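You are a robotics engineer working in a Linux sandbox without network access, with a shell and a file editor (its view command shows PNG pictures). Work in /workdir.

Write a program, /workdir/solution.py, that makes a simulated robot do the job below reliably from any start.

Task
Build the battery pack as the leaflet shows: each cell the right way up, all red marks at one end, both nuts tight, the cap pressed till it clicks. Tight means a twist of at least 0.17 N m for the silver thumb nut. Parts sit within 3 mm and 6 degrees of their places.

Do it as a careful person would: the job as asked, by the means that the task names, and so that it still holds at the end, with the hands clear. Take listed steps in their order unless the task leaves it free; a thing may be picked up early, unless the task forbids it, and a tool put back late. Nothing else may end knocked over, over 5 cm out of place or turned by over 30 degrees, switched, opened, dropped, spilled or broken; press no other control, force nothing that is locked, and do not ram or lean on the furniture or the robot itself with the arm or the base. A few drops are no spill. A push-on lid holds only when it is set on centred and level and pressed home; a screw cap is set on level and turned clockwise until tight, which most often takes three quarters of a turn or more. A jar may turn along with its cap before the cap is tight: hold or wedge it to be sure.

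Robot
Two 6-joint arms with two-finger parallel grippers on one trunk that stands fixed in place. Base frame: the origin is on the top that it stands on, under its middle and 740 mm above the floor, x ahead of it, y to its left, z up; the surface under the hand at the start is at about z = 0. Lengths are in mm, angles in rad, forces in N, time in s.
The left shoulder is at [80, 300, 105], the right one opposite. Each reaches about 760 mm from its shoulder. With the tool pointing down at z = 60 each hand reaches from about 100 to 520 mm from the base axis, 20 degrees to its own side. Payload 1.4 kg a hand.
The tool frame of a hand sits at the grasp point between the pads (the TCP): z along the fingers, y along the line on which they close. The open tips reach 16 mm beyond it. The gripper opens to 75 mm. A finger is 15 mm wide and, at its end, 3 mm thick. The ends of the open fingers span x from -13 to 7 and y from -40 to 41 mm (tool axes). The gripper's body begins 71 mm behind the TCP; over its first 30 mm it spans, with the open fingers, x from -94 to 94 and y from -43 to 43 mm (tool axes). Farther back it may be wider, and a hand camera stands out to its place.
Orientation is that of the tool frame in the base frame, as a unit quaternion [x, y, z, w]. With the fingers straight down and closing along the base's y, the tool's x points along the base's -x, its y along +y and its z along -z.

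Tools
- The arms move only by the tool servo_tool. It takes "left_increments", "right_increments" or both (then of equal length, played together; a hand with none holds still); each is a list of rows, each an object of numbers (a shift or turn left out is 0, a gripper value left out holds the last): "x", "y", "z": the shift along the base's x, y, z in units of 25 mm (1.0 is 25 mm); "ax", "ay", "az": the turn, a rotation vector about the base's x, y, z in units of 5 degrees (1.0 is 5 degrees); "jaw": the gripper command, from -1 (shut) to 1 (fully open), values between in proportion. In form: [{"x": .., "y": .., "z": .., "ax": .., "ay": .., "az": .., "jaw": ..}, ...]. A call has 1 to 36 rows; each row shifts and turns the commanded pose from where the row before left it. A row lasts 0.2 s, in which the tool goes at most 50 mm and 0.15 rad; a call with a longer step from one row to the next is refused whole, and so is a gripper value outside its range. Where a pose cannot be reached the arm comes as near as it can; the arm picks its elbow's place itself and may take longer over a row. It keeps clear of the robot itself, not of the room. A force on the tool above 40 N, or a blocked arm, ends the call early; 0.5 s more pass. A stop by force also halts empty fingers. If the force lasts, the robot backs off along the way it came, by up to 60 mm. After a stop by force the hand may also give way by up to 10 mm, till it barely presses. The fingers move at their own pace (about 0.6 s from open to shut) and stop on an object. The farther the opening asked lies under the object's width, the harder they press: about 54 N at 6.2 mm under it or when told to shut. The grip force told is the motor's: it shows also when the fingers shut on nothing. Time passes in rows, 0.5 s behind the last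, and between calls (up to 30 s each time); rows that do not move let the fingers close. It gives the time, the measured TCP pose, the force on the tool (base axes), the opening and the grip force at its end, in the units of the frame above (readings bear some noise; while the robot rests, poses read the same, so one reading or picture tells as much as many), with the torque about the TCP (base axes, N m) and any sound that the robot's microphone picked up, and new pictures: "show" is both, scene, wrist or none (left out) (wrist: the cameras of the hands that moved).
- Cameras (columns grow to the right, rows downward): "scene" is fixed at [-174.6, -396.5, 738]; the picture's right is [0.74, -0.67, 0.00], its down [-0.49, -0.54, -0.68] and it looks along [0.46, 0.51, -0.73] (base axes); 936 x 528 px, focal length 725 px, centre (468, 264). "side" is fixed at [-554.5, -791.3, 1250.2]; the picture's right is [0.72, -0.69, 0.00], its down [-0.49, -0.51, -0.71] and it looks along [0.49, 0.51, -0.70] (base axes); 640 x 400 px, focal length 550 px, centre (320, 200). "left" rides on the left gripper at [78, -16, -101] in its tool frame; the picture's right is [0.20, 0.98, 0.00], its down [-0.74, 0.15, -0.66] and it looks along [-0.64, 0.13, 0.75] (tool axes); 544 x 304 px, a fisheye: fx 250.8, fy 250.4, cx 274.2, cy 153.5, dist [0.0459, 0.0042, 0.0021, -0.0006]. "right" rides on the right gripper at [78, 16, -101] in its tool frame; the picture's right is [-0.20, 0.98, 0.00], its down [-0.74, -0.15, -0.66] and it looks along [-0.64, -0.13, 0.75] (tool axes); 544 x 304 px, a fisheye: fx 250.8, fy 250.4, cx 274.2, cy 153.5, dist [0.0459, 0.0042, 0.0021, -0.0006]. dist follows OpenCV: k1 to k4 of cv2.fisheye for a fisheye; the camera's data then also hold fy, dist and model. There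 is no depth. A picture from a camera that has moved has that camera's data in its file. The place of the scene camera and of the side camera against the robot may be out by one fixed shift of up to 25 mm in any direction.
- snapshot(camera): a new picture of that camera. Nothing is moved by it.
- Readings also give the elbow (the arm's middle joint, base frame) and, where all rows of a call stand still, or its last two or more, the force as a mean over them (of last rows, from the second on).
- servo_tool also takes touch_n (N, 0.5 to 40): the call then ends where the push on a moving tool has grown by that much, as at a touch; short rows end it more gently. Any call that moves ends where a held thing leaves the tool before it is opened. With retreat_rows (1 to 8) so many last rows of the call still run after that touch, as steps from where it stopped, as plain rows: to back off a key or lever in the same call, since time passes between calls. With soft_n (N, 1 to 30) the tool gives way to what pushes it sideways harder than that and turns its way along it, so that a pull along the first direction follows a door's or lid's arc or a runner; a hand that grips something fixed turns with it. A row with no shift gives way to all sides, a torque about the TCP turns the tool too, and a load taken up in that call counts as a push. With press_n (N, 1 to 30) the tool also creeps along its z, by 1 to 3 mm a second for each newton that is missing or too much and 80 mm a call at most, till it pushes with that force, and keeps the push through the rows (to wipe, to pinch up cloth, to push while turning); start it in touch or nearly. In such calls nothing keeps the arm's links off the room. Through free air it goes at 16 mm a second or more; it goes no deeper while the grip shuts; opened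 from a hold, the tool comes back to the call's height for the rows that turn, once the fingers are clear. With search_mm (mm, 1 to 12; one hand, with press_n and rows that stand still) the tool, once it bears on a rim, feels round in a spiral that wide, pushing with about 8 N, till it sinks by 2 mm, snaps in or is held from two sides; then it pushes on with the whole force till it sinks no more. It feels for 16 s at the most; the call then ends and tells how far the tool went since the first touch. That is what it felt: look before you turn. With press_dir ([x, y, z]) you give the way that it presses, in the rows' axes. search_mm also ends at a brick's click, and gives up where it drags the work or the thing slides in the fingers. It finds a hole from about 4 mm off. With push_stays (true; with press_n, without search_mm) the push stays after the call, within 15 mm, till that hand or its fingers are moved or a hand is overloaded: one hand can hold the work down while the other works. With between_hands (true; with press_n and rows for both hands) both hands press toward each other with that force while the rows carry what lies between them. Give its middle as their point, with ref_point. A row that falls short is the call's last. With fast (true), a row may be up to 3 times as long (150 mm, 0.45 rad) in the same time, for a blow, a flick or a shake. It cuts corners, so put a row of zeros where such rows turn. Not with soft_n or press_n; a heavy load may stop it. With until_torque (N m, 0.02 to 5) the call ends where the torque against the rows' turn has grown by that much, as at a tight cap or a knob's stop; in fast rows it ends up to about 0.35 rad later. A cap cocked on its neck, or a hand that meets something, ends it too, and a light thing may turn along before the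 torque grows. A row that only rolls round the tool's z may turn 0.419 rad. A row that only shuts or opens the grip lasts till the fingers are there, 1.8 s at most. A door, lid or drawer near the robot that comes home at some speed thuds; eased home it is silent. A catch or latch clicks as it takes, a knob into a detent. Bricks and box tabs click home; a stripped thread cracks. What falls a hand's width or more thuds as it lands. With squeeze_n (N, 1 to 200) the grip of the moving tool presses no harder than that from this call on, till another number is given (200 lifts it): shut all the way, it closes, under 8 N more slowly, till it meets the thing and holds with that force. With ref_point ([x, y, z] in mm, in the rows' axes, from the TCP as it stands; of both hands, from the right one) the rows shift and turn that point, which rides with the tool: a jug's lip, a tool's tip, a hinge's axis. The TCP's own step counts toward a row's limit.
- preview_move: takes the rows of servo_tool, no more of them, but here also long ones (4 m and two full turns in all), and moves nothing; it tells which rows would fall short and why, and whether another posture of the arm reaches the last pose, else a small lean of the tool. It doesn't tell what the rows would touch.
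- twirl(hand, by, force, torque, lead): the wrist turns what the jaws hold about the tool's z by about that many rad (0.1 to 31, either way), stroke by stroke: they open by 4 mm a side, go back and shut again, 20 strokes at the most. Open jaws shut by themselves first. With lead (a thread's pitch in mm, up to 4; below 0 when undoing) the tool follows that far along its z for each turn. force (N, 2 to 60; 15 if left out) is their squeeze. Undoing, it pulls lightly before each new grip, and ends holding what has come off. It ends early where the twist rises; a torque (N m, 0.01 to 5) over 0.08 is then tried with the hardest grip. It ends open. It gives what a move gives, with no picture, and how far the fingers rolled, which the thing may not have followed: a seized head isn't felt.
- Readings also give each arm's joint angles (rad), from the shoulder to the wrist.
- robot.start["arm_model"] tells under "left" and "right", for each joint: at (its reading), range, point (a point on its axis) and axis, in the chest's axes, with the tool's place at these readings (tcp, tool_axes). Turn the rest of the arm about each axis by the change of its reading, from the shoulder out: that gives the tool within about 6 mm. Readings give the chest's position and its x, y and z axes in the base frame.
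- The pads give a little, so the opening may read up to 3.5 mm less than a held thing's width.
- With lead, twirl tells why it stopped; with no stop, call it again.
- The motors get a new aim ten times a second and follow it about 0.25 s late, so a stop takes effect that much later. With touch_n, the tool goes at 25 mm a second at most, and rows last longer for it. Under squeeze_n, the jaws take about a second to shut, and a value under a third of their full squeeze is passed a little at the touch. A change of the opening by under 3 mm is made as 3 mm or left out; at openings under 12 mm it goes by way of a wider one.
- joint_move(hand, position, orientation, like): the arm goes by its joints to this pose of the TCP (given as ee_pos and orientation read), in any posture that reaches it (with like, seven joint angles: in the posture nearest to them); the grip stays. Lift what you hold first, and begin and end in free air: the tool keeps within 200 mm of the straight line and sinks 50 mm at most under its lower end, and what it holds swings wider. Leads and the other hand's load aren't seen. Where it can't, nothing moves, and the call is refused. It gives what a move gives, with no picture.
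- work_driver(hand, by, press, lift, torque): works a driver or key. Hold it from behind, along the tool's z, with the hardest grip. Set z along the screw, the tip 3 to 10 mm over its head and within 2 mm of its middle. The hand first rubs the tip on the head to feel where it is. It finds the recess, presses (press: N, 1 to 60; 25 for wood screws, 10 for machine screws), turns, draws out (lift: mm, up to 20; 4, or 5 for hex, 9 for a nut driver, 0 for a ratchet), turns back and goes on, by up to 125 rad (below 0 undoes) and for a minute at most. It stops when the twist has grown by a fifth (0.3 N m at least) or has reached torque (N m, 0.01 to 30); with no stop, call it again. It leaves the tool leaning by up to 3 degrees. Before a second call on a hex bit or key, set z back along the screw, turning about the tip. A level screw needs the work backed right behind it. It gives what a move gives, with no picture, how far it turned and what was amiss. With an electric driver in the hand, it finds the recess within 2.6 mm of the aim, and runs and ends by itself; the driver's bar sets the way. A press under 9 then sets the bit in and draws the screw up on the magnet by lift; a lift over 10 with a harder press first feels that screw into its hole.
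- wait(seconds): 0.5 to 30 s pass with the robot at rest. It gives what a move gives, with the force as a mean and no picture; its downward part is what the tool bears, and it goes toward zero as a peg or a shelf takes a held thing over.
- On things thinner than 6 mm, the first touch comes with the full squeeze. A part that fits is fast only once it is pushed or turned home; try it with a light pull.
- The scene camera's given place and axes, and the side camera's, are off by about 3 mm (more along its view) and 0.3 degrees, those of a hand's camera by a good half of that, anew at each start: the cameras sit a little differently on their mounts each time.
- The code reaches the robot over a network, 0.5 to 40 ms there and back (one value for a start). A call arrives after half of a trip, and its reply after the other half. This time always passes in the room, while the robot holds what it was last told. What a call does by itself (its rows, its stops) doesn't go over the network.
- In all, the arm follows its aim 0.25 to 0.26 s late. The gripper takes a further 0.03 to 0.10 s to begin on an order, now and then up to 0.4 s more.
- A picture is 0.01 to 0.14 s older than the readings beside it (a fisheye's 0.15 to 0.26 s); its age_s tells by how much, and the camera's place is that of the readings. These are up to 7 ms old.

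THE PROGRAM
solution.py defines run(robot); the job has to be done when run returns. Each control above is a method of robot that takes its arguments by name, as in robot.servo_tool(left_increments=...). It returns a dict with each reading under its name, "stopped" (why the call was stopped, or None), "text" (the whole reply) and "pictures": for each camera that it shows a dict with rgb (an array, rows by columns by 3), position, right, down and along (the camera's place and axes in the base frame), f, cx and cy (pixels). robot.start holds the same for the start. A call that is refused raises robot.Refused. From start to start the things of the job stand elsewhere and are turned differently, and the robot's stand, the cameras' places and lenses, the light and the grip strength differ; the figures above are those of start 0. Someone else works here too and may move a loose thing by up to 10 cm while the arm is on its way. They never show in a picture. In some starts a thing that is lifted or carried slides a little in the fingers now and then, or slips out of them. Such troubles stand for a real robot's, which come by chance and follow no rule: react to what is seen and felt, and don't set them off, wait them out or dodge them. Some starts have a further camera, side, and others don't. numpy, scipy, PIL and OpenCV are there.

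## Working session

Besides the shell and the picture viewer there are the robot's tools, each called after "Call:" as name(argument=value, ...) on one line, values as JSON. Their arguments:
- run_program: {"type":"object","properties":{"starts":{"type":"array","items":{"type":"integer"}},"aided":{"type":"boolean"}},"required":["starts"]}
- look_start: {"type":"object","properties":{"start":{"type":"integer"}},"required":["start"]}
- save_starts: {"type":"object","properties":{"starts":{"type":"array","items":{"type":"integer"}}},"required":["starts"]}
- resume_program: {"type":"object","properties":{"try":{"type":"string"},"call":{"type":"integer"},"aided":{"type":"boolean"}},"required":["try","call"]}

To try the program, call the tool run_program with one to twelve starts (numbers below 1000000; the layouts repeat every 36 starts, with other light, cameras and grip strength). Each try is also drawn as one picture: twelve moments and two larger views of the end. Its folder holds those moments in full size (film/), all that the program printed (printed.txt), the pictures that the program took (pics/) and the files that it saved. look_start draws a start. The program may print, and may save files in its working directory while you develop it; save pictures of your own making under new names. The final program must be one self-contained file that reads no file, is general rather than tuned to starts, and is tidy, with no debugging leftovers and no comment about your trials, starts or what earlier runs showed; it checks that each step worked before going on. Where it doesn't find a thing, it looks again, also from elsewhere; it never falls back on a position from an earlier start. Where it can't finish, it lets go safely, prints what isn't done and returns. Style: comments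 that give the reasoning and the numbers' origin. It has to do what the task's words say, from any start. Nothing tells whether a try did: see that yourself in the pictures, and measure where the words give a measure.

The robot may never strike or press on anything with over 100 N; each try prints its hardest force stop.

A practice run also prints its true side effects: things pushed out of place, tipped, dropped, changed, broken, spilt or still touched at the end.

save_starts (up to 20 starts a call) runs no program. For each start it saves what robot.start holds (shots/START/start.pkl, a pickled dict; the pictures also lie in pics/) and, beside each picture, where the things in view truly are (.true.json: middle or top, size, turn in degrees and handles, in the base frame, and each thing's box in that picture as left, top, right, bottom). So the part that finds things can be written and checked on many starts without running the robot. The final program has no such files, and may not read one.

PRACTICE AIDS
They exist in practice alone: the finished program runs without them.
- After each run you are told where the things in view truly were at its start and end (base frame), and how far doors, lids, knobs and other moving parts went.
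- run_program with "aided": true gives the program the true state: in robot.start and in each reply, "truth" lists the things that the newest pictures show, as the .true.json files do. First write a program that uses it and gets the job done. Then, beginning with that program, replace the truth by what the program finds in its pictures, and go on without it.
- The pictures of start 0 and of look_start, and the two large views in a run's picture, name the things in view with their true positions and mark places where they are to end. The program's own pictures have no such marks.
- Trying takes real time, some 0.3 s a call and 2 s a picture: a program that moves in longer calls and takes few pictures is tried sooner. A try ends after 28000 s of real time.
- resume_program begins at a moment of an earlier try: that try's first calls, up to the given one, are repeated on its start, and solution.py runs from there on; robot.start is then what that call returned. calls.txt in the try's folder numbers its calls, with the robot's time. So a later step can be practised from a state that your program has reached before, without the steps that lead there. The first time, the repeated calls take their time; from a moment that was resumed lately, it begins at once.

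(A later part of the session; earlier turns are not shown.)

```bash
cd /workdir && ls src && cat src/85_handle.py
```

```text
10_geometry.py
20_solids.py
30_views.py
35_shapes.py
40_fit.py
45_belief.py
50_survey.py
60_motion.py
70_scene.py
80_plan.py
85_handle.py
87_table.py
88_fasten.py
90_job.py
# ---------------------------------------------------------------- handling

FLEX = 0.4          # mm that the links give under a light push, unseen by the motors
FAINT = 0.34        # a glare lowers the quality of a true fit to this; bare table gives 0 to 0.2


class Handler(Scene):
    """Takes parts and sets them into the case."""

    spoilt = None       # a part whose grip has proved no good

    def ways(self, place, case=None):
        """The ways in, as poses of the part: where it is let go, where it enters, and above."""
        case = self.belief.where(self.case) if case is None else case
        heights = (place.release, (place.release + place.above) / 2, place.above)
        return np.array([[case @ place.pose(z) @ S for z in heights] for S in likenesses(place.kind)])

    def park(self, hand):
        if np.abs(self.belief.joints[hand] - parked(hand)).max() > 0.1:
            self.travel(hand, parked(hand))

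    def withdraw(self, hand, by, up=EZ):
        """Draws the hand back in the plane of its fingers, as far as the joints allow."""
        roll = self.belief.joints[hand][5]
        tool = self.belief.where(hand) @ turn(z=np.clip(roll, Q_LOW[5] + 0.07, Q_HIGH[5] - 0.07) - roll)
        goals = [backed(tool, part * by, hand, up) for part in (1, 0.8, 0.6, 0.4, 0.2)]
        self.glide(hand, next((M for M in goals if joint_room(ik(M, hand)) > 0), goals[-1]), 60)

    def tour(self, hand, poses):
        """Stops at each of these poses that the hand has a free way to."""
        for M in poses:
            q, width = ik(M, hand), self.width(hand)
            if strain(M, hand) < np.inf and Room(self, hand).clearance(q, width, self.load(hand)) > -1:
                try:
                    self.travel(hand, q)
                except Barred:
                    continue
                yield M

    def close_in(self, hand, thing, grip, up=EZ):
        """Brings the open fingers round a thing, looking at it on the way. Returns how far short they stay."""
        def goal(by):
            return backed(self.belief.where(thing) @ grip.tool, by, hand, up)

        def sight():
            if not self.see(hand, thing)[0]:
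                self.glide(hand, goal(30))
                if not self.see(hand, thing, need=FAINT)[0]:
                    raise self.lose(thing, f"the {thing.kind} is not where it was")

        self.travel(hand, goal(LIFT), grip.open)
        sight()
        M = self.belief.where(thing)
        if thing.parent is None and thing.kind not in ("cell", "panel") and abs(M[2, 3]) < 2.5 and tilt(M) < 5 * DEG:
            self.belief.rest(thing, 0, 0.3, 0.3)
        self.glide(hand, goal(20))
        sight()
        self.glide(hand, goal(3), 40)
        self.settle(hand, goal(0))
        note('grip miss', np.round(log(inv(goal(0)) @ self.belief.where(hand))[:3], 1))
        return -(inv(goal(0)) @ self.belief.where(hand))[2, 3]

    def take(self, hand, thing, grip, up=EZ):
        belief, giver = self.belief, thing.parent
        # The table stops the fingers 2 mm short at most. Shut on a tray's edge, they would drag the tray.
        if self.close_in(hand, thing, grip, up) > (3.5 if thing.kind in SLABS else 5.5) and not giver:
            raise Wedged(thing)
        self.shut(hand, thing, grip)
        if giver:
            self.jaws(giver, self.grasps[giver] + 22)
            self.withdraw(giver, LIFT, -belief.where(giver)[:3, 2])
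        else:
            self.withdraw(hand, LIFT)
        self.see(hand, thing)

    def hand_over(self, giver, end, ways):
        """Holds a part out between the arms, and the other hand takes it by its top (1) or its other end (-1)."""
        thing, taker, free = self.held(giver), OTHER[giver], end * EZ
        choices = END_GRIPS[end] if thing.kind == "cell" else GRIPS[thing.kind]
        shows = np.tile(np.eye(4), (6000, 1, 1))
        shows[:, :3, :3] = Rotation.random(len(shows), random_state=RNG).as_matrix()
        shows[:, :3, 3] = RNG.uniform((230, -120, 190), (400, 120, 300), (len(shows), 3))
        costs = np.maximum(*(strain(shows @ inv(thing.pose) @ shift(z=-by), giver) for by in (0, LIFT)))
        costs -= SIDE[taker] * (shows[:, 1, :3] @ free)
        tools, room = np.array([grip.tool for grip in choices]), Room(self, giver)
        for i in np.nonzero(costs < -0.3)[0]:
            both = np.maximum(strain(shows[i] @ tools, taker), strain(shows[i] @ shift(*LIFT * free) @ tools, taker))
            costs[i] += np.sort(both)[len(both) // 5] - 10
        best = (np.inf,)
        for i in np.argsort(costs)[:8]:
            q, up = ik(shows[i] @ inv(thing.pose), giver), shows[i, :3, :3] @ free
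            if costs[i] < np.inf and room.clearance(q, self.width(giver) + 22, self.load(giver)) > 12:
                cost, grip = Planner(self, taker, thing, q).carry(choices, shows[i], ways, best[0], up)
                best = (cost, q, grip, up) if grip else best
        if best[0] == np.inf:
            raise Stuck("the hands cannot meet")
        _, q, grip, up = best
        note('show', fk(q, giver)[:3, 3].round(), up.round(1), round(best[0], 2))
        self.travel(giver, q)
        self.see(giver, thing)
        self.take(taker, thing, grip, up)
        self.park(giver)

    def plan(self, place, things):
        """The best of some parts for a place: hand, part and grip."""
        ways, need, best, serves = self.ways(place), -1 if place.flipped else 1, (np.inf, None, None, None), {}
        for thing, hand in itertools.product(things, HANDS):
            M, planner = self.belief.where(thing), Planner(self, hand, thing)
            plans = [(0, grips_on(thing.kind, M), ways if M[2, 2] > 0.7 else None)]
            if thing.kind == "cell":
                lying, upper = abs(M[2, 2]) < 0.7, int(np.sign(M[2, 2]))
                serves = serves or {h: Planner(self, h, thing).serves(END_GRIPS[need], ways) for h in HANDS}
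                plans = [(0, END_GRIPS[need], ways)] if upper == need and not lying else []
                # Each hand-over changes the hand and the end that is held. Standing cells are kept for
                # the places that need none.
                for end, choices in (SIDE_GRIPS if lying else {upper: END_GRIPS[upper]}).items():
                    plans.append((4 * (lying != place.flipped)
                                  + (8 + serves[hand] if end == need else 4 + serves[OTHER[hand]]), choices, None))
            for extra, choices, onward in plans:
                cost, grip = planner.carry(choices, M, onward, best[0] - extra)
                best = (cost + extra, hand, thing, grip) if grip else best
        return best[1:]

    def shut(self, hand, thing, grip):
        belief, before = self.belief, self.belief.where(hand)
        edgewise = thing.kind == "panel" and grip.width > 10       # it would buckle under the full squeeze
        width = self.grasps[hand] = self.jaws(hand, 0, squeeze_n=6 if edgewise else 200)
        note('width', width, 'of', grip.width)
        if not grip.width - 4.5 < width < grip.width + 2.5:
            words = f"the fingers missed the {thing.kind}"
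            raise self.lose(thing, words) if thing.parent is None and self.failures else Stuck(words)
        # The pads centre and align the part; along them it stays about where it was.
        pads = grip.tool @ shift(z=TIP - 4)
        crept = adjoint(grip.tool) @ log(inv(before) @ belief.where(hand))
        belief.grasp(thing, hand, spread_at(pads, 0.4, 3, 0.4, 6, 1.5, 6) + 0.4 * np.outer(crept, crept))
        self.spoilt = None
        off = log(inv(shift(z=TIP - 4)) @ thing.pose @ pads)
        J = np.zeros((6, len(belief.cov)))
        J[:, thing.slot] = adjoint(inv(pads))
        belief.learn(J[1::2], -off[1::2], (0.25, 1.2 * DEG, 1.2 * DEG))

    def miss(self, thing, goal):
        """How far a part is from a pose in the case, in the case's axes."""
        now = inv(self.belief.where(self.case)) @ self.belief.where(thing)
        return np.r_[(now - goal)[:3, 3], rotvec(now @ inv(goal))]

    def lower(self, hand, place, z, slack=1.8):
        """Lowers the held part to a height, with a light push. False if it is caught above it."""
        def above():
            return self.miss(self.held(hand), place.pose(z))[2]

        self.play({hand: self.line(hand, shift(z=-above() - 2) @ self.aims[hand], 25)})
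        note('lower', z, self.miss(self.held(hand), place.pose(z))[:3].round(1))
        return above() < slack

    def goes_in(self, hand, place):
        depths = [*np.arange(place.entry - 5, place.release + 3, -12), place.release]
        # A large part's height in the hand is unsure by up to 3 mm. That is allowed for once it is well in.
        return all(self.lower(hand, place, z, 4 if z < place.entry - 15 else 1.8) for z in depths)

    def way_in(self, hand, place):
        """The number of the best way in for the part as it is held, or None."""
        thing = self.held(hand)
        return Planner(self, hand, thing).put_down(Grip(inv(thing.pose), self.width(hand), 0, 0), self.ways(place))[1]

    def approach(self, hand, place):
        """Brings the held part over its place, after a look at the pack. Returns the tool's pose as a
        function of the part's height, and how the part is turned."""
        belief, thing, way = self.belief, self.held(hand), self.way_in(hand, place)
        if way is None:
            raise Stuck(f"the {thing.kind} cannot be brought to its place in this grip")
        turned = likenesses(place.kind)[way]

        def goal(z):
            return belief.where(self.case) @ place.pose(z) @ turned @ inv(thing.pose)

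        # A frame, board or cover in the hand hides the pack, so that is looked at from beside it.
        sides = [shift(z=abs(y) / 7) @ goal(max(place.above, 110) if y else place.above) @ shift(y=y * SIDE[hand])
                 for y in (0, 65, -65)[place.kind in SLABS:]]
        if not any(self.see(hand, self.case, thing)[0] for _ in self.tour(hand, sides)):
            raise Lost("the case is not where it was")
        if np.linalg.norm((goal(place.above) - belief.where(hand))[:3, 3]) > 12:
            self.travel(hand, goal(place.above))
        return goal, turned

    def feel_rim(self, hand, place, goal):
        """Sight cannot tell a shallow hole from its rim, so the part is first set on the rim on purpose.
        A nut's place is surest across the pads, and the others' rims are broadest across the case."""
        belief, thing = self.belief, self.held(hand)
        across = belief.where(hand if place.kind == "nut" else self.case)[:2, 1]
        for by, depth in ((5, 4), (-5, 4), (5, 8)):
            self.glide(hand, shift(*by * across) @ goal(place.entry + 4), 40)
            self.see(hand, self.case, thing)
            self.settle(hand, shift(*by * across) @ goal(place.entry + 4), 1.2, 3, 0)
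            touched = not self.lower(hand, place, place.entry - depth, 0)
            if touched:
                belief.touch(thing, self.case, place.entry - FLEX)
                note('touch', self.miss(thing, place.pose(place.entry))[:3].round(1))
            self.glide(hand, shift(z=6 if touched else depth + 4) @ belief.where(hand), 40)
            if touched:
                return
        raise Stuck(f"the {thing.kind} touches nothing at its place")

    def enter(self, hand, place, goal):
        """The joints slip by about a millimetre at a time, more than some parts have room for. One that is caught
        on a rim is lifted and tried again, each time where the hole is likeliest after the tries so far."""
        thing, hover = self.held(hand), place.entry + 4
        reach = 0 if place.kind in ("cell", "nut") else thing.shape.corners[:, :2].max()
        offsets = grid(*[np.arange(-4, 4.1, 0.25)] * 2)
        odds, jammed, shallow = 1 / (2 + (offsets ** 2).sum(1)) ** 2, 0, place.entry - place.seat < 11
        if shallow:
            self.feel_rim(hand, place, goal)
        for k in range(24):
            aside = shift(*self.belief.where(self.case)[:2, :2] @ offsets[odds.argmax()])
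            self.glide(hand, aside @ goal(hover), 40)
            shifted = abs(self.width(hand) - self.grasps[hand]) > 2.5
            if k % 3 == 0 or jammed or shifted:
                self.settle(hand, aside @ goal(hover), 1.2, 4, reach)
                if not self.see(hand, self.case, thing)[1] and shifted or jammed > 2:
                    break
            self.settle(hand, aside @ goal(hover), 0.7, 6, reach)
            note('hover', self.miss(thing, place.pose(hover))[:3].round(1))
            if self.goes_in(hand, place):
                return
            miss = self.miss(thing, place.pose(place.entry))
            jammed += miss[2] < -3
            if shallow and miss[2] > 1.2:       # nothing stands above the rim, so the first touch was too low
                self.belief.touch(thing, self.case, place.entry - FLEX)
            odds *= 1 - 0.75 * np.exp(-((offsets - miss[:2]) ** 2).sum(1) / 0.8)
            self.glide(hand, shift(z=max(4 - miss[2], 3)) @ self.belief.where(hand), 40)
        self.spoilt = thing
        raise Stuck(f"the {thing.kind} does not go in")

    def release(self, hand, place, turned):
        """Lets go, and looks whether the part sits in its place. If not, it counts as loose again."""
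        belief, thing = self.belief, self.held(hand)
        seat = place.pose(place.release if place.kind == "nut" else place.seat) @ turned
        self.jaws(hand, self.grasps[hand] + 9)
        belief.reset(thing, self.case, seat, spread(1, 1, 2, 4, 4, 2))
        self.withdraw(hand, 30)
        # Neighbours or a glare may hide it from here, but not from all sides.
        tool, axis = belief.where(hand), shift(*belief.where(thing)[:2, 3])
        sides = [axis @ turn(z=a * DEG) @ inv(axis) @ tool @ shift(z=-25) for a in (0, 45, -45, 100, -100, 180)]
        shown = (self.see(hand, self.case, thing)[1]
                 or any(self.see(hand, self.case, thing, need=FAINT)[1] for _ in self.tour(hand, sides)))
        miss = self.miss(thing, seat)
        note('seated', shown, miss[:3].round(1), (miss[3:] / DEG).round(1))
        if not shown or np.linalg.norm(miss[:2]) > 2.7 or abs(miss[2]) > 2.7 or np.linalg.norm(miss[3:5]) > 5 * DEG:
            belief.hand_to(thing, None, spread(1, 1, 1, 2, 2, 2))
            words = f"the {thing.kind} does not sit in its place"
            raise Stuck(words) if shown else self.lose(thing, words)
        belief.reset(thing, self.case, seat, spread(0.25, 0.25, 0.5, 0.3, 0.3, 0.2))
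        thing.place = place

    def insert(self, hand, place):
        goal, turned = self.approach(hand, place)
        self.enter(hand, place, goal)
        self.release(hand, place, turned)
```

```bash
cd /workdir && cat src/88_fasten.py; cat dev/sub.py
```

```text
# ------------------------------------------------------------- nuts and cap

PITCH = 1.0         # mm a turn, as the 6 mm studs have it
TWIST = 0.3         # N m; the task's 0.17 and a margin for the friction in the wrist's reading
NUT_GRIP = GRIPS["nut"][0]
NUT_CLEAR = 46      # the turning hand strays by 5 mm, and a finger that brushed the nut would roll round it


class Fastener(Mover):
    """Turns the nuts and presses the cap on."""

    def end_grip(self, hand, end, M):
        """The best grip on one end of the pack, were it to stand at M, or None."""
        return Planner(self, hand, self.case).carry(HOLDS[end], M)[1]

    def hold(self, hand, end):
        """Holds the pack by one end, lest it turn along with a nut."""
        grip = self.end_grip(hand, end, self.belief.where(self.case))
        if grip is None:
            raise Stuck("the pack cannot be held where it stands")
        if self.close_in(hand, self.case, grip) > 2:        # the hand must not lean on what has stopped it
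            self.glide(hand, shift(z=1) @ self.belief.where(hand), 20)
        if abs(self.jaws(hand, 0) - grip.width) > 4:
            raise Lost("the fingers missed the pack")
        self.belief.shake(self.case, spread(1.5, 1.5, 0.8, 2, 1, 1.5))

    def let_go(self, hand):
        self.jaws(hand, self.width(hand) + 16)
        self.belief.shake(self.case, spread(1.5, 1.5, 0.5, 1, 1, 1.5))
        self.belief.rest(self.case, 0, 0.2, 0.1)
        self.withdraw(hand, LIFT)
        self.park(hand)

    def swivel(self, hand, end):
        """The nuts leave a hand no room to lift the pack. So it is slid, by the end that can be held, to the best
        pose close by where the other end can be held as well."""
        belief, now, moves = self.belief, self.belief.where(self.case), grid(*[np.arange(-24, 25, 4)] * 3)
        poses = np.array([shift(x, y) @ now @ turn(z=a * DEG) for x, y, a in moves])
        least = self.margins(self.case, poses, grid(np.linspace(*LONG, 11), np.linspace(*WIDE, 5))).min(1)
        prices = site_cost(poses) + 8 * ramp(least, 10, 0) + np.linalg.norm(moves, axis=1) / 20
        for goal in poses[np.argsort(prices + RNG.uniform(0, self.failures / 2, len(poses)))[:12]]:
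            if self.end_grip(OTHER[hand], -end, goal) and self.end_grip(hand, end, goal):
                self.park(OTHER[hand])
                self.hold(hand, end)
                grip = inv(belief.where(self.case)) @ belief.where(hand)
                self.glide(hand, goal @ grip, 15)
                self.settle(hand, goal @ grip, 3, 8, STUDS[1])
                self.glide(hand, belief.where(hand))        # so that the arm does not spring on as it lets go
                belief.reset(self.case, None, belief.where(hand) @ inv(grip), spread(3, 3, 2, 2, 2, 3))
                return self.let_go(hand)

    def screw(self, hand, nut, turns):
        """Turns a nut that is on its stud clockwise, stroke by stroke. True once it is tight."""
        belief = self.belief

        def tool(angle, lift=0):
            # A nut's own heading is of no account, and it is never quite as low as it may seem.
            x, y, z = belief.where(nut)[:3, 3]
            return shift(x, y, z + lift) @ turn(z=angle) @ NUT_GRIP.tool

        def sweep(start, end, step, lift=0, **options):
            angles = np.linspace(start, end, int(abs(end - start) / step) + 2)[1:]
            first, *rest = [fk(self.as_read(hand, tool(a, lift)), hand) for a in angles]
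            return self.play({hand: self.line(hand, first, 100) + rest}, **options)

        def angle_now():
            return low + (heading(belief.where(hand) @ inv(NUT_GRIP.tool)) - low + 1) % (2 * np.pi) - 1

        angles, room = np.arange(0, 360, 4) * DEG, Room(self, hand, belief.family(self.case))
        postures = ik(np.array([tool(a) for a in angles]), hand)
        free = [joint_room(q) > 0.1 and room.clearance(q, NUT_CLEAR) > 8 for q in postures]
        spans = [(free[i:] + free[:i] + [False]).index(False) for i in range(len(free))]
        low = angles[np.argmax(spans)]
        high = low + (max(spans) - 1) * 4 * DEG
        note('span', round(low / DEG), round(high / DEG))
        if high - low < 45 * DEG:
            raise Stuck("the hand has no room to turn the nut")
        self.travel(hand, tool(high, 25), NUT_CLEAR)
        self.see(hand, self.case, nut)
        left, tight = turns * 2 * np.pi, False
        while True:
            self.glide(hand, tool(high), 40)
            self.settle(hand, tool(high), 1, 4, 0)
            if abs(self.jaws(hand, 0) - NUT_GRIP.width) > 3:
                raise Lost("the nut is not on its stud")
            # A stop comes 0.25 s late, so the last turn and a half go slowly.
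            near = nut.pose[2, 3] < nut.place.seat + 1.5 * PITCH
            end = max(low, high - left)
            for k in range(12):
                before = angle_now()
                stop = sweep(before, end, 0.04 if near else 0.13, -2, until_torque=TWIST)
                note('stroke', round((before - angle_now()) / DEG), stop, self.reply[hand + '_moment'], nut.pose[2, 3].round(1))
                # A stop may come from friction. A tight nut stops the hand twice in one place.
                tight = k > 0 and bool(stop) and before - angle_now() < 12 * DEG
                if tight or not stop or angle_now() < end + 4 * DEG:
                    break
            done = high - angle_now()
            left -= done
            nut.pose[2, 3] = max(nut.pose[2, 3] - PITCH * done / (2 * np.pi), nut.place.seat)
            self.jaws(hand, NUT_CLEAR)
            if tight or left < 20 * DEG:
                break
            sweep(angle_now(), high, 0.13, 5)
        self.withdraw(hand, LIFT)
        self.see(hand, self.case, nut)
        note('nut', nut.pose[:3, 3].round(1), tight)
        return tight

    def run_down(self, place, tight):
        """The hand on a nut's side screws it down until it is tight, or else to within a millimetre or two
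        of the cover."""
        nut = next(t for t in self.seated() if t.place is place)
        M, end = self.belief.where(self.case), np.sign(place.x)
        hand, holder = HANDS if M[1, 0] * end > 0 else HANDS[::-1]
        if self.failures > 2 or self.failures and not self.end_grip(holder, -end, M):
            self.swivel(hand, end)
        self.park(hand)
        self.hold(holder, -end)
        for _ in range(3):
            turns = (nut.pose[2, 3] - place.seat) / PITCH
            stopped = self.screw(hand, nut, turns + (3 if tight else -1))
            done = nut.pose[2, 3] < place.seat + 2 and (stopped or not tight)
            if done:
                break
        self.park(hand)
        self.let_go(holder)
        if not done:
            raise Stuck("the nut does not go down")

    def goes_in(self, hand, place):
        """The cap slips 2 mm over its plug and then has to be pressed. The arm gives by about 2 mm for each
        newton, so the aim sinks in small steps, by 60 mm at most, until the click is heard."""
        if place.kind != "cap":
            return super().goes_in(hand, place)
        if not self.lower(hand, place, place.entry - 2, 1.2):
            return False
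        clicked, rest = False, self.reply[hand + "_contact_force"][2]
        for _ in range(24):
            stop = self.play({hand: self.line(hand, shift(z=-2.5) @ self.aims[hand], 10)})
            clicked = any(word in str(self.reply.get("heard")) for word in ("snap", "click"))
            note('press', self.miss(self.held(hand), place.pose(93)).round(2), self.reply[hand + '_contact_force'], clicked)
            if clicked or stop or self.reply[hand + "_contact_force"][2] - rest > 30:
                break
        self.glide(hand, self.belief.where(hand), 20)
        return clicked
def sub(p,*pairs):
    p='/workdir/src/'+p if not p.startswith('/') else p
    s=open(p).read()
    for a,b in pairs:
        assert s.count(a)==1,(p,s.count(a),a)
        s=s.replace(a,b)
    open(p,'w').write(s)
def cut(p,a,b,new):
    p='/workdir/src/'+p;s=open(p).read();i=s.index(a);j=s.index(b,i) if b else len(s)
    open(p,'w').write(s[:i]+new+s[j:])
```

```bash
cd /workdir && cat src/60_motion.py src/90_job.py
```

```text
# ------------------------------------------------------------------ motion

ROW_TIME = 0.2
ROW_SHIFT, ROW_TURN = 46, 0.14          # just under what a row may do
FULL_OPEN = 75


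class Stuck(Exception):
    """A move or a step cannot go on as it was planned."""


class Barred(Stuck):
    """No way was found for an arm, so it has not moved."""


class Lost(Stuck):
    """A part is not where it was believed to be."""


class Wedged(Lost):
    """A part lies so that the fingers cannot get round it."""

    def __init__(self, thing):
        super().__init__(f"no hand can get at the {thing.kind}")
        self.thing = thing


def gap(bodies, points, limit=20.0):
    """The least distance from the bodies to the points, up to a limit."""
    for M, solid in bodies:
        off = points - carry(M, solid.centre)
        near = points[np.einsum("ij,ij->i", off, off) < (solid.radius + max(limit, 0)) ** 2]
        if len(near):
            limit = min(limit, solid.distance((near - M[:3, 3]) @ M[:3, :3]).min())
    return limit


ARM_SKINS = {solid: solid.skin(9) for solid in
             [s for _, s in FINGERS + list(ARM_BODY)] + HAND_BODY + list(CAMERA_BOX.values())}

# The robot's mast stands on a foot at the origin and leans back by 23 degrees.
MAST = np.concatenate([prism(0, 0, 58, (0, 60), 16).skin(8),
                       carry(shift(z=60) @ turn(y=-23 * DEG), prism(0, 0, 30, (0, 500)).skin(14))])


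class Room:
    """What one arm has to keep clear of; the other arm as it stands, or in the posture `beside`."""

    def __init__(self, arms, hand, but=(), beside=None):
        belief, other = arms.belief, OTHER[hand]
        self.hand = hand
        clouds = [carry(belief.where(t), t.shape.skin) for t in belief.things if t not in (*but, *belief.family(hand))]
        near = arm_solids(belief.true_joints(other) if beside is None else beside, other, arms.width(other))
        near.append((link_poses(belief.true_joints(hand), hand)[0], ARM_BODY[0][1]))
        clouds += [carry(M, ARM_SKINS[solid]) for M, solid in near] + [MAST]
        land = np.c_[MAP_XY[::2, ::2].reshape(-1, 2), arms.ground[::2, ::2].ravel()]
        self.wood = land[land[:, 2] == WOOD_TOP]
        self.hard = np.concatenate(clouds + [land[(land[:, 2] > 0) & (land[:, 2] != WOOD_TOP)]])

    def clearance(self, q, width, load=(), wood=False):
        """The room left round the arm at true joints q; the fingertips may reach the table."""
        bodies = arm_solids(q, self.hand, width)[2:]
        tool = fk(q, self.hand)
        points = self.wood if wood else self.hard
        points = points[np.abs(points[:, :2] - tool[:2, 3]).max(1) < 330]
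        tips = [b for b in bodies if b[1].corners[:, 2].max() == TIP]
        bulk = [b for b in bodies if b[1].corners[:, 2].max() != TIP]
        lowest = min(carry(M, solid.corners)[:, 2].min() for M, solid in bulk)
        # Far from the fingertips the shapes and their places are less sure, hence the 2 mm.
        return gap(tips + [(tool @ M, solid) for M, solid in load], points, min(gap(bulk, points), lowest + 4) - 2)


def backed(tool, by, hand, up=EZ):
    """Tool poses drawn back upward, but in the plane of their fingers. Far out, the wrist comes to its stop as
    the hand rises; there the fingers tip outward, which eases the wrist by nearly twice that angle."""
    y, out = tool[..., :3, 1], tool.copy()
    out[..., :3, 3] += by * unit(up - (y @ up)[..., None] * y)
    q = np.nan_to_num(ik(out, hand)).reshape(-1, 6)
    tip = 0.6 * ramp(by, 5, 15) * np.maximum(q[:, 3:4] - Q_HIGH[3] + 0.14, 0)
    tips = Rotation.from_rotvec(tip * np.c_[np.sin(q[:, 0]), -np.cos(q[:, 0]), 0 * tip]).as_matrix()
    out[..., :3, :3] = tips.reshape(y.shape + (3,)) @ out[..., :3, :3]
    return out


def row(a, b):
    step = np.r_[(b - a)[:3, 3] / 25, rotvec(b @ inv(a)) / (5 * DEG)]
    return dict(zip(("x", "y", "z", "ax", "ay", "az"), step.tolist()))


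def jaw(width):
    return float(np.clip(2 * width / FULL_OPEN - 1, -1, 1))


def eased(count):
    """Fractions of a way for so many rows, gentle at both ends."""
    t = np.arange(1, count + 1) / count
    return 0.35 * t + 0.65 * (0.5 - 0.5 * np.cos(np.pi * t))


class Arms:
    """Moves the two arms, to true poses, and keeps the belief in step with the readings."""

    def __init__(self, robot):
        self.robot, self.reply = robot, robot.start
        self.belief = Belief(robot.start)
        self.aims = {hand: read_pose(robot.start, hand) for hand in HANDS}      # where the rows have left off
        self.ground = np.zeros(MAP_XY.shape[:2])
        self.grasps = {}        # each hand's width as it last shut on a part
        self.failures = 0       # in the step at hand

    def width(self, hand):
        return self.reply[hand + "_gripper_width"]

    def held(self, hand):
        return next((t for t in self.belief.things if t.parent == hand), None)

    def load(self, hand):
        thing = self.held(hand)
        return [(thing.pose, solid) for solid in thing.shape.solids] if thing else []

    def call(self, tool, **arguments):
        try:
            self.reply = getattr(self.robot, tool)(**arguments)
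        except self.robot.Refused as refusal:
            raise Stuck(f"{tool} was refused: {refusal}") from refusal
        self.belief.follow({hand: read_joints(self.reply, hand) for hand in HANDS})
        for hand, thing in zip(HANDS, map(self.held, HANDS)):
            # A part that leaves one hand as the other shuts on it may well be held by that one.
            if thing and self.width(hand) < self.grasps[hand] / 2 and "squeeze_n" not in arguments:
                self.aims = {h: read_pose(self.reply, h) for h in HANDS}
                self.belief.hand_to(thing, None, spread(20, 20, 20, 9, 9, 9))
                self.belief.forget(thing)
                raise Lost(f"the {thing.kind} slipped from the fingers")
        return self.reply

    def balks(self, hand, poses, width):
        """Asks the robot whether it would stop the hand for its own body at true poses, or 5 mm nearer to it."""
        nearer = shift(*5 * unit(arm_base(hand) - poses[0, :3, 3])[:2])
        goals = np.array([q - self.belief.error(hand, q) for q in ik(nearer @ poses[::-1], hand)])
        path = [self.aims[hand]] + [fk(q, hand) for q in [*np.linspace(self.belief.joints[hand], goals[0], 9), *goals]]
        rows = [dict(row(a, b), jaw=jaw(width)) for a, b in zip(path, path[1:])]
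        try:
            return "robot's body" in self.robot.preview_move(**{hand + "_increments": rows})["text"]
        except self.robot.Refused:
            return True

    def play(self, paths, widths=None, **options):
        """Runs poses, as the readings would give them, as rows. Returns why it stopped early, or None."""
        count = max(map(len, paths.values()))
        for first in range(0, count, 36):
            arguments = {}
            for hand, path in paths.items():
                rows = arguments[hand + "_increments"] = []
                for M in (list(path) + [path[-1]] * (count - len(path)))[first:first + 36]:
                    rows.append(row(self.aims[hand], M))
                    self.aims[hand] = M
                if hand in (widths or {}):
                    rows[0]["jaw"] = jaw(widths[hand])
            reply = self.call("servo_tool", **arguments, **options)
            short = "out of reach" in reply["text"]
            for hand in paths:
                if reply["stopped"] or short or "press_n" in options or "soft_n" in options:
                    self.aims[hand] = read_pose(reply, hand)
            if reply["stopped"] or short:
                return reply["stopped"] or "out of reach"
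        return None

    def as_read(self, hand, M):
        """The joint readings at which the tool truly has this pose."""
        q = ik(M, hand)
        if joint_room(q) < -0.06:
            raise Stuck("a pose is out of reach")
        return q - self.belief.error(hand, q)

    def joint_rows(self, hand, postures, pace=1.0):
        knots = np.array([ik(self.aims[hand], hand)] + list(postures))
        knots[0] = self.belief.joints[hand] if np.isnan(knots[0]).any() else knots[0]
        fine = np.concatenate([np.linspace(a, b, 12, endpoint=False) for a, b in zip(knots, knots[1:])] + [knots[-1:]])
        poses = [fk(q, hand) for q in fine]
        effort = np.cumsum([0] + [max(np.linalg.norm((b - a)[:3, 3]) / ROW_SHIFT,
                                      np.linalg.norm(rotvec(b @ inv(a))) / ROW_TURN, 1e-6)
                                  for a, b in zip(poses, poses[1:])])
        at = effort[-1] * eased(int(1.42 * effort[-1] / pace) + 2)
        return [fk(q, hand) for q in np.stack([np.interp(at, effort, column) for column in fine.T], 1)]

    def route(self, hand, goal, width):
        """True postures that lead to a goal posture with room to spare."""
        room, start, load = Room(self, hand), self.belief.true_joints(hand), self.load(hand)

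        def clear(q):
            low = min([carry(fk(q, hand) @ M, s.corners)[:, 2].min() for M, s in load] + [fk(q, hand)[2, 3] - TIP])
            return min(room.clearance(q, width, load), low - WOOD_TOP + 12, own_gap(fk(q, hand), q, hand))

        def tightest(way, floor):
            least = 20
            for a, b in zip([start] + way, way):
                for q in np.linspace(a, b, int(np.abs(b - a) @ (24, 22, 20, 12, 10, 6)) + 2)[1:]:
                    # Near its ends a way need have no more room than they have.
                    ends = [c - 1.5 + 12 * np.abs(q - end).max() for end, c in ((start, first), (goal, last))]
                    least = min(least, clear(q) - min(12, *ends))
                    if least < floor:
                        return least
            return least

        def raised(q, by):
            return np.clip(q - by * np.array([0, 0.55, 0.45, 0, 0, 0]), Q_LOW + 0.15, Q_HIGH - 0.25)

        def drawn(q):
            back = ik(backed(fk(q, hand), 45, hand), hand)
            return back if joint_room(back) > 0.05 else raised(q, 0.15)

        first, last = clear(start), clear(goal)
        ways = [[goal], [drawn(start), drawn(goal), goal]]
        ways += [[raised(start, a), raised(goal, b), goal]
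                 for a, b in ((0.15, 0.15), (0.35, 0.35), (0.35, 0), (0, 0.35), (0.6, 0.6))]
        ways.append([drawn(start), raised(drawn(start), 0.25), raised(drawn(goal), 0.25), drawn(goal), goal])
        best, best_way = -np.inf, None
        for i in range(100):
            if i < len(ways):
                way = ways[i]
            else:       # none of the plain ways will do, so the best one is bent at random
                vias = best_way[:-1] or np.linspace(start, goal, 4)[1:3]
                way = [raised(q + RNG.normal(0, RNG.choice((0.04, 0.1, 0.25)), 6), 0) for q in vias] + [goal]
            # With the wrist over the base, the robot would swing the arm round the other way.
            if all(np.linalg.norm((link_poses(q, hand)[4][:3, 3] - arm_base(hand))[:2]) > 60 for q in way[:-1]):
                best, best_way = max((best, best_way), (tightest(way, best), way), key=lambda b: b[0])
            if best >= (-1 if i < len(ways) - 1 else -4):
                break
        if best < -7:
            raise Barred("there is no free way for the arm")
        return best_way

    def travel(self, hand, goal, width=None):
        """Goes through free air to a true pose or posture."""
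        goal = ik(goal, hand) if goal.ndim == 2 else goal
        if joint_room(goal) < -0.06:
            raise Stuck("a pose is out of reach")
        for _ in range(3):
            way = self.route(hand, goal, max(self.width(hand), width or 0))
            postures = [np.clip(q - self.belief.error(hand, q), Q_LOW + 0.01, Q_HIGH - 0.01) for q in way]
            stop = self.play({hand: self.joint_rows(hand, postures)}, None if width is None else {hand: width})
            if stop != "out of reach":
                break
        if stop:
            raise Stuck(f"the {hand} arm stopped on its way: {stop}")

    def line(self, hand, goal, speed):
        """Rows straight from where the rows left off to a pose in reading terms, at so many mm a second."""
        start = self.aims[hand]
        count = max(np.linalg.norm((goal - start)[:3, 3]) / (speed * ROW_TIME),
                    1.5 * np.linalg.norm(rotvec(goal @ inv(start))) / ROW_TURN)
        return [blend(start, goal, t) for t in eased(int(count) + 1)]

    def glide(self, hand, goal, speed=70, width=None, **options):
        """Goes straight to a true pose. Returns why it stopped early, or None."""
        rows = self.line(hand, fk(self.as_read(hand, goal), hand), speed)
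        return self.play({hand: rows}, None if width is None else {hand: width}, **options)

    def settle(self, hand, goal, tolerance=1.0, tries=5, reach=20):
        """Friction leaves the tool a millimetre or two off. Small steps work that off, sideways above all,
        for the held part or else the fingertips, out to `reach` from their middle."""
        held = self.held(hand)
        tip = np.array([0, 0, TIP]) if held is None else held.pose[:3, 3]
        for _ in range(tries):
            now = self.belief.where(hand)
            off, turned = carry(now, tip) - carry(goal, tip), rotvec(now @ inv(goal))
            if np.linalg.norm(off[:2]) + reach * abs(turned[2]) < tolerance and abs(off[2]) < max(tolerance, 1.3):
                return True
            step = self.aims[hand] @ exp(0.7 * log(inv(now) @ goal))
            if joint_room(ik(step, hand)) < 0.005 or self.play({hand: [step]}):
                break
        return False

    def jaws(self, hand, width, **options):
        for _ in range(2):
            if not self.play({hand: [self.aims[hand]] * 2}, {hand: width}, **options):
                break
        return self.width(hand)

    def look(self, *hands):
        self.play({hand: [self.aims[hand]] for hand in hands}, show="wrist")
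        views = [View(self.reply, hand) for hand in hands]
        for view in views:
            self.belief.aim(view)
        return views
# --------------------------------------------------------------------- job

TRIES = 6           # for each step
FAILURES = (Stuck, ValueError, IndexError)      # the last two: a picture gave too little to compute with


class Job(Fastener):
    def fit(self, place):
        self.insert(self.bring(place), place)

    def steps(self):
        """Words and deeds, in the leaflet's order. One nut alone would lever the cover up as it is tightened,
        so the first is only run near the cover and is tightened last."""
        *parts, first, second, cap = PLACES
        fits = {place: (f"put in the {place.kind} at x {place.x}, y {place.y} of the case", self.fit, place)
                for place in PLACES}
        return ([("find the parts", self.survey), ("set the case between the arms", self.site_case)]
                + [fits[place] for place in parts]
                + [fits[first], ("run the first nut down", self.run_down, first, False),
                   fits[second], ("tighten the second nut", self.run_down, second, True),
                   ("tighten the first nut", self.run_down, first, True), fits[cap]])

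    def back_off(self):
        """Frees the hands from wherever a failure left them, one that holds something last. A part in a hand
        stays there."""
        for hand in sorted(HANDS, key=lambda h: (self.held(h) is not None, self.width(h))):
            tool = self.belief.where(hand)
            if self.held(hand) is None and np.abs(self.belief.joints[hand] - parked(hand)).max() > 0.1:
                self.jaws(hand, self.width(hand) + 12)
                self.withdraw(hand, LIFT, EZ if tool[2, 3] < 170 else -tool[:3, 2])
            elif tool[2, 3] < 170:
                self.withdraw(hand, LIFT)
            self.park(hand)

    def attempt(self, deed, *arguments):
        """Does a step. After a failure it backs off, looks round if something was lost, and tries again."""
        trouble, lost = None, False
        for self.failures in range(TRIES):
            try:
                if trouble:
                    self.back_off()
                if isinstance(trouble, Wedged) and trouble.thing.kind in SLABS and not any(map(self.held, HANDS)):
                    self.shove(trouble.thing)
                if lost and deed != self.survey:
                    self.survey()
                lost = False
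                return deed(*arguments)
            except FAILURES as failure:
                trouble, lost = failure, lost or isinstance(failure, Lost)
                note('FAILED', failure)
                print(f"{self.reply['t']:.0f} s: {failure}")
        raise trouble

    def finish(self):
        """Sets down whatever is still held and draws both hands clear."""
        self.back_off()
        for hand in filter(self.held, HANDS):
            thing = self.held(hand)
            poses, prices = self.spots(thing, range(100, 461, 20), range(-400, 401, 20), range(0, 360, 30))
            if thing.kind == "cell":
                poses = poses @ shift(z=CELL_HALF) @ (FLIP if inv(thing.pose)[2, 3] < 0 else np.eye(4))
            self.relocate(thing, poses, prices)
            self.park(hand)


def run(robot):
    cv2.setNumThreads(1)        # the pictures are too small to gain by more
    job = Job(robot)
    steps = job.steps()
    try:
        while steps:
            job.attempt(*steps[0][1:])
            del steps[0]
        print("The pack is built.")
    except FAILURES as failure:
        print(f"Stopped, as {failure}. Not done:", *(words for words, *_ in steps), sep="\n  ")
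    try:
        job.attempt(job.finish)
    except FAILURES as failure:
        print(f"The hands could not be drawn clear, as {failure}.")
```

```bash
cd /workdir && cat src/70_scene.py; ls runs | tail -30
```

```text
# ----------------------------------------------------------- looking round

def parked(hand):
    return np.array([0.25 * SIDE[hand], -0.35, 0.1, 1.4, 0, 0])


def survey_postures(hand):
    """With the wrist bent so, the camera looks straight down from some 360 mm, past the shut fingers."""
    for bend, bases in ((-1, (10, 35, 62, -15, -42)), (1, (-62, -35, -10, 15, 42))):
        for i, base in enumerate(bases):
            shoulder, elbow = ((0.25, -0.2), (-0.1, 0.2))[i % 2]
            yield np.array([base * DEG, shoulder, elbow, 1.45, 0.72 * bend, 1.6 * bend + 0.2 * SIDE[hand]])


def footprint_gap(poses, points):
    """How far the nearest of some points is from the case's outline, for each of its poses."""
    local = (points[..., :2] - poses[..., None, :2, 3]) @ poses[..., :2, :2]
    return np.linalg.norm(np.maximum(np.abs(local) - (LONG[1], WIDE[1]), 0), axis=-1).min(-1)


class Scene(Arms):
    """Adds the finding of the parts."""

    def __init__(self, robot):
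        super().__init__(robot)
        self.bare = np.zeros(self.ground.shape, np.uint8)
        self.raised = {}        # outlines of parts that lay on something unseen
        self.refuted = []       # kinds and places where a close look showed nothing
        self.haunts, self.laid = [], []     # where large parts were found, and where parts were set down
        self.missing = dict.fromkeys(COUNTS, 0)     # how often a kind was sought in vain

    @property
    def case(self):
        return next((t for t in self.belief.things if t.kind == "case"), None)

    def loose(self, kind=None):
        return [t for t in self.belief.things if t.parent is None and t.kind != "case" and kind in (None, t.kind)]

    def seated(self):
        return sorted((t for t in self.belief.things if t.place), key=lambda t: t.pose[2, 3])

    def top(self):
        """What shows best where the pack stands: the topmost of case, frame, board and cover."""
        return ([self.case] + [t for t in self.seated() if t.kind in SLABS])[-1]

    def astray(self, thing):
        """Whether a loose part lies on the pack."""
        x, y, z = middle(thing.kind, inv(self.belief.where(self.case)) @ self.belief.where(thing))
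        return abs(x) < LONG[1] + 5 and abs(y) < WIDE[1] + 5 and z > 20

    def see(self, hand, *things, need=0.45):
        """Takes a picture and finds these things in it. Says of each whether it showed."""
        view, = self.look(hand)
        return [self.find(view, thing, need) for thing in things]

    def find(self, view, thing, need):
        belief = self.belief
        if thing.parent in HANDS:       # it may have slid or swung between the pads
            pads = inv(thing.pose) @ shift(z=TIP - 4)
            slacks = [spread_at(pads, k, 0.3, k, 1, 2.5 * k, 1) for k in (3, 8)]
            belief.shake(thing, spread_at(pads, 0.15, 0.03, 0.15, 0.05, 0.5, 0.05))
        elif thing.parent is None:      # it may have been pushed along the table
            slacks = [spread_at(pose(belief.where(thing)[:3, :3].T), k, k, 1, 1.5, 1.5, k) for k in (4, 13)]
        else:                           # it may be caught above its seat
            slacks = [spread(1.5, 1.5, k, 4, 4, 3) for k in (3, 9)]
        if thing is not self.case:
            return belief.observe(view, thing, need, slacks).good
        belief.aim(view)
        shape, blockers = belief.outlook(thing)
        edges = len(Trace(view, shape, belief.where(thing), blockers).s)
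        shown = belief.observe(view, thing, need, slacks if edges >= 34 else ()).good
        # Cells hide much of the case, but show its place as well.
        cells = [t for t in self.seated() if t.kind == "cell" and self.top() is thing and edges < 70]
        return sum([belief.observe(view, cell, 0.6).good for cell in cells]) > 2 or shown

    def both(self, postures):
        for _ in range(3):
            stop = self.play({hand: self.joint_rows(hand, [postures[hand]]) for hand in HANDS}, dict.fromkeys(HANDS, 0))
            if stop != "out of reach":
                break
        if stop:
            raise Stuck(f"the arms stopped while looking round: {stop}")

    def look_round(self):
        """Pictures of the whole table; each further time from other places."""
        belief, views, high, swing = self.belief, [], np.array([0.2, -0.35, 1.45, 0, 0]), np.zeros(6)
        if belief.white:
            swing[0] = RNG.uniform(-0.15, 0.15)
            for hand in HANDS:
                self.travel(hand, np.r_[0, high])
        else:
            self.both({hand: np.r_[belief.joints[hand][0], high] for hand in HANDS})
        for postures in zip(*map(survey_postures, HANDS)):
            self.both(dict(zip(HANDS, postures + swing)))
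            views += self.look(*HANDS)
        self.both({hand: parked(hand) for hand in HANDS})
        if belief.white:
            calibrate(views, copy.deepcopy(belief))
        else:
            belief.white = {hand: table_colour([v for v in views if v.hand == hand]) for hand in HANDS}
            calibrate(views, belief)
        return views

    def doubt(self, kind, M):
        """What speaks against a find: close looks that showed nothing there and, for a small part, its distance
        from the rest of the kit, which is laid out with gaps of some 200 mm at most."""
        again = sum(k == kind and np.linalg.norm(at - M[:2, 3]) < 15 for k, at in self.refuted)
        apart = min((np.linalg.norm(at - M[:2, 3]) for at in self.haunts + self.laid), default=0)
        return 0.06 * again ** 2 + 0.6 * ramp(apart, 250, 550) * (kind in SMALL)

    def lose(self, thing, words):
        """Gives up a part that is not where or what it seemed. Returns the failure."""
        if thing.parent is None:
            self.refuted.append((thing.kind, self.belief.where(thing)[:2, 3]))
            self.belief.forget(thing)
        return Lost(words)

    def find_pack(self, mosaics):
        """Looks for the pack's red marks near where it stood, in case it has been moved."""
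        belief, top = self.belief, self.top()
        old, rise = belief.where(self.case), inv(belief.where(self.case)) @ belief.where(top)
        marks = {"board": 84, "cover": 93}.get(top.kind, CASE_TOP)
        near = np.linalg.norm(MAP_XY - old[:2, 3], axis=-1) < 170
        clues = (("red", marks, MARKS, boxes((-68, -52, -8, 8)), 0.5),)
        best = 0.4, None
        for k, M in enumerate([old] + [M for _, M in candidates(mosaics, 360, clues, 10, near)]):
            others = [(M @ t.pose, solid) for t in self.seated() if t is not top for solid in t.shape.solids]
            fit = Fit(best_views(mosaics.views, M, 4), top.shape, M @ rise, spread(3, 3, 3, 1.5, 1.5, 4), others, 1.2)
            best = max(best, (fit.quality + 0.08 * (k == 0), fit.pose @ inv(rise)), key=lambda b: b[0])
        note('pack', round(best[0], 2), None if best[1] is None else log(inv(old) @ best[1]).round(2))
        if best[1] is None:
            raise Lost("the pack is not to be seen")
        belief.reset(self.case, None, best[1], spread(3, 3, 4, 4, 4, 3))

    def add_parts(self, mosaics, kinds, looks, within=IN_REACH, askew=False):
        """Takes in the best finds for the parts not yet known. The large ones come first and show where the kit is."""
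        belief = self.belief
        wanted = {kind: COUNTS[kind] - sum(t.kind == kind for t in belief.things) for kind in kinds}
        fits = detect(mosaics, wanted, belief.bodies(), looks, within, askew)
        for small in (False, True):
            finds = [(merit - self.doubt(kind, M), kind, M) for merit, kind, M in fits if (kind in SMALL) == small]
            for merit, kind, M in sorted(finds, key=lambda find: -find[0]):
                need = {"nut": 0.66, "cap": 0.57}.get(kind, 0.36) * 0.88 ** min(self.missing[kind], 3)
                taken = any(solid.distance(carry(inv(B), middle(kind, M))) < 1.5 for B, solid in belief.bodies())
                if merit > need and wanted[kind] and not taken:
                    note('found', kind, M[:3, 3].round(), round(heading(M) / DEG), round(tilt(M) / DEG), round(merit, 2))
                    belief.add(kind, M, spread(3, 3, 4, 4, 4, 3))
                    wanted[kind] -= 1
                    if merit > 0.6 and not small:
                        self.haunts.append(M[:2, 3])

    def survey(self):
        """Looks over the whole table and finds the pack and all loose parts anew."""
        belief = self.belief
        mosaics = Mosaics(self.look_round())
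        for thing in self.loose():
            if not self.astray(thing):
                belief.forget(thing)
        if self.case and self.case.parent is None:
            self.find_pack(mosaics)
        self.add_parts(mosaics, COUNTS, LOOKS)
        sought = [kind for kind in COUNTS if self.missing[kind] and kind != "case"]
        if sought and self.case:        # a part that does not show may have fallen over, or onto the pack
            on_pack = footprint_gap(belief.where(self.case), MAP_XY[..., None, :]) < 10
            level = max(carry(belief.where(t), t.shape.solids[0].corners)[:, 2].max() for t in belief.family(self.case))
            self.add_parts(mosaics, sought, FALLEN, askew=True)
            self.add_parts(mosaics, sought, lifted(LOOKS + FALLEN, level), on_pack, True)
        if not self.case:
            self.missing["case"] += 1
            raise Lost("the case is not to be seen")
        if self.case.parent is None:
            belief.rest(self.case, 0, 0.2, 0.1)
        self.ground = terrain(mosaics.views, belief.bodies())
        self.bare = ((self.ground == 0) & IN_REACH & (np.linalg.norm(MAP_XY, axis=-1) > 66)).astype(np.uint8)
        for hand in HANDS:      # the robot's feet look like the table
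            fill(self.bare, arm_base(hand) + grid((-70, 60), (-110, 110), (0,)), 0)
        outlines = {t: carry(belief.where(t), t.shape.corners) for t in self.loose() if t.kind in SLABS}
        self.raised = {t: at for t, at in outlines.items() if (at - t.shape.corners)[:, 2].max() > 6}
        # A tray, up to 330 mm long, has straight sides, so it goes on under a slab that lies on its edge.
        for rim in cv2.findContours(np.uint8(self.ground == WOOD_TOP), cv2.RETR_EXTERNAL, cv2.CHAIN_APPROX_SIMPLE)[0]:
            if max(cv2.boundingRect(rim)[2:]) * CELL < 330:
                cv2.fillConvexPoly(self.bare, cv2.convexHull(rim), 0)
        # The large parts, of known size, tell the arms' errors better than specks can.
        large = [self.top()] + self.loose("frame") + self.loose("cover")
        for view in mosaics.views:
            belief.follow(view.joints)
            for thing in large:
                if view in best_views(mosaics.views, belief.where(thing), 6):
                    belief.observe(view, thing, 0.6)
        belief.follow({hand: read_joints(self.reply, hand) for hand in HANDS})
050_start133
050_start135
050_start137
050_start139
050_start141
051_start144
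051_start145
051_start146
051_start147
051_start149
051_start151
051_start152
051_start157
051_start159
051_start170
051_start174
051_start178
053_start80
054_start107
054_start116
054_start143
054_start150
054_start152
054_start157
054_start166
054_start39
054_start42
054_start44
054_start53
054_start69
```

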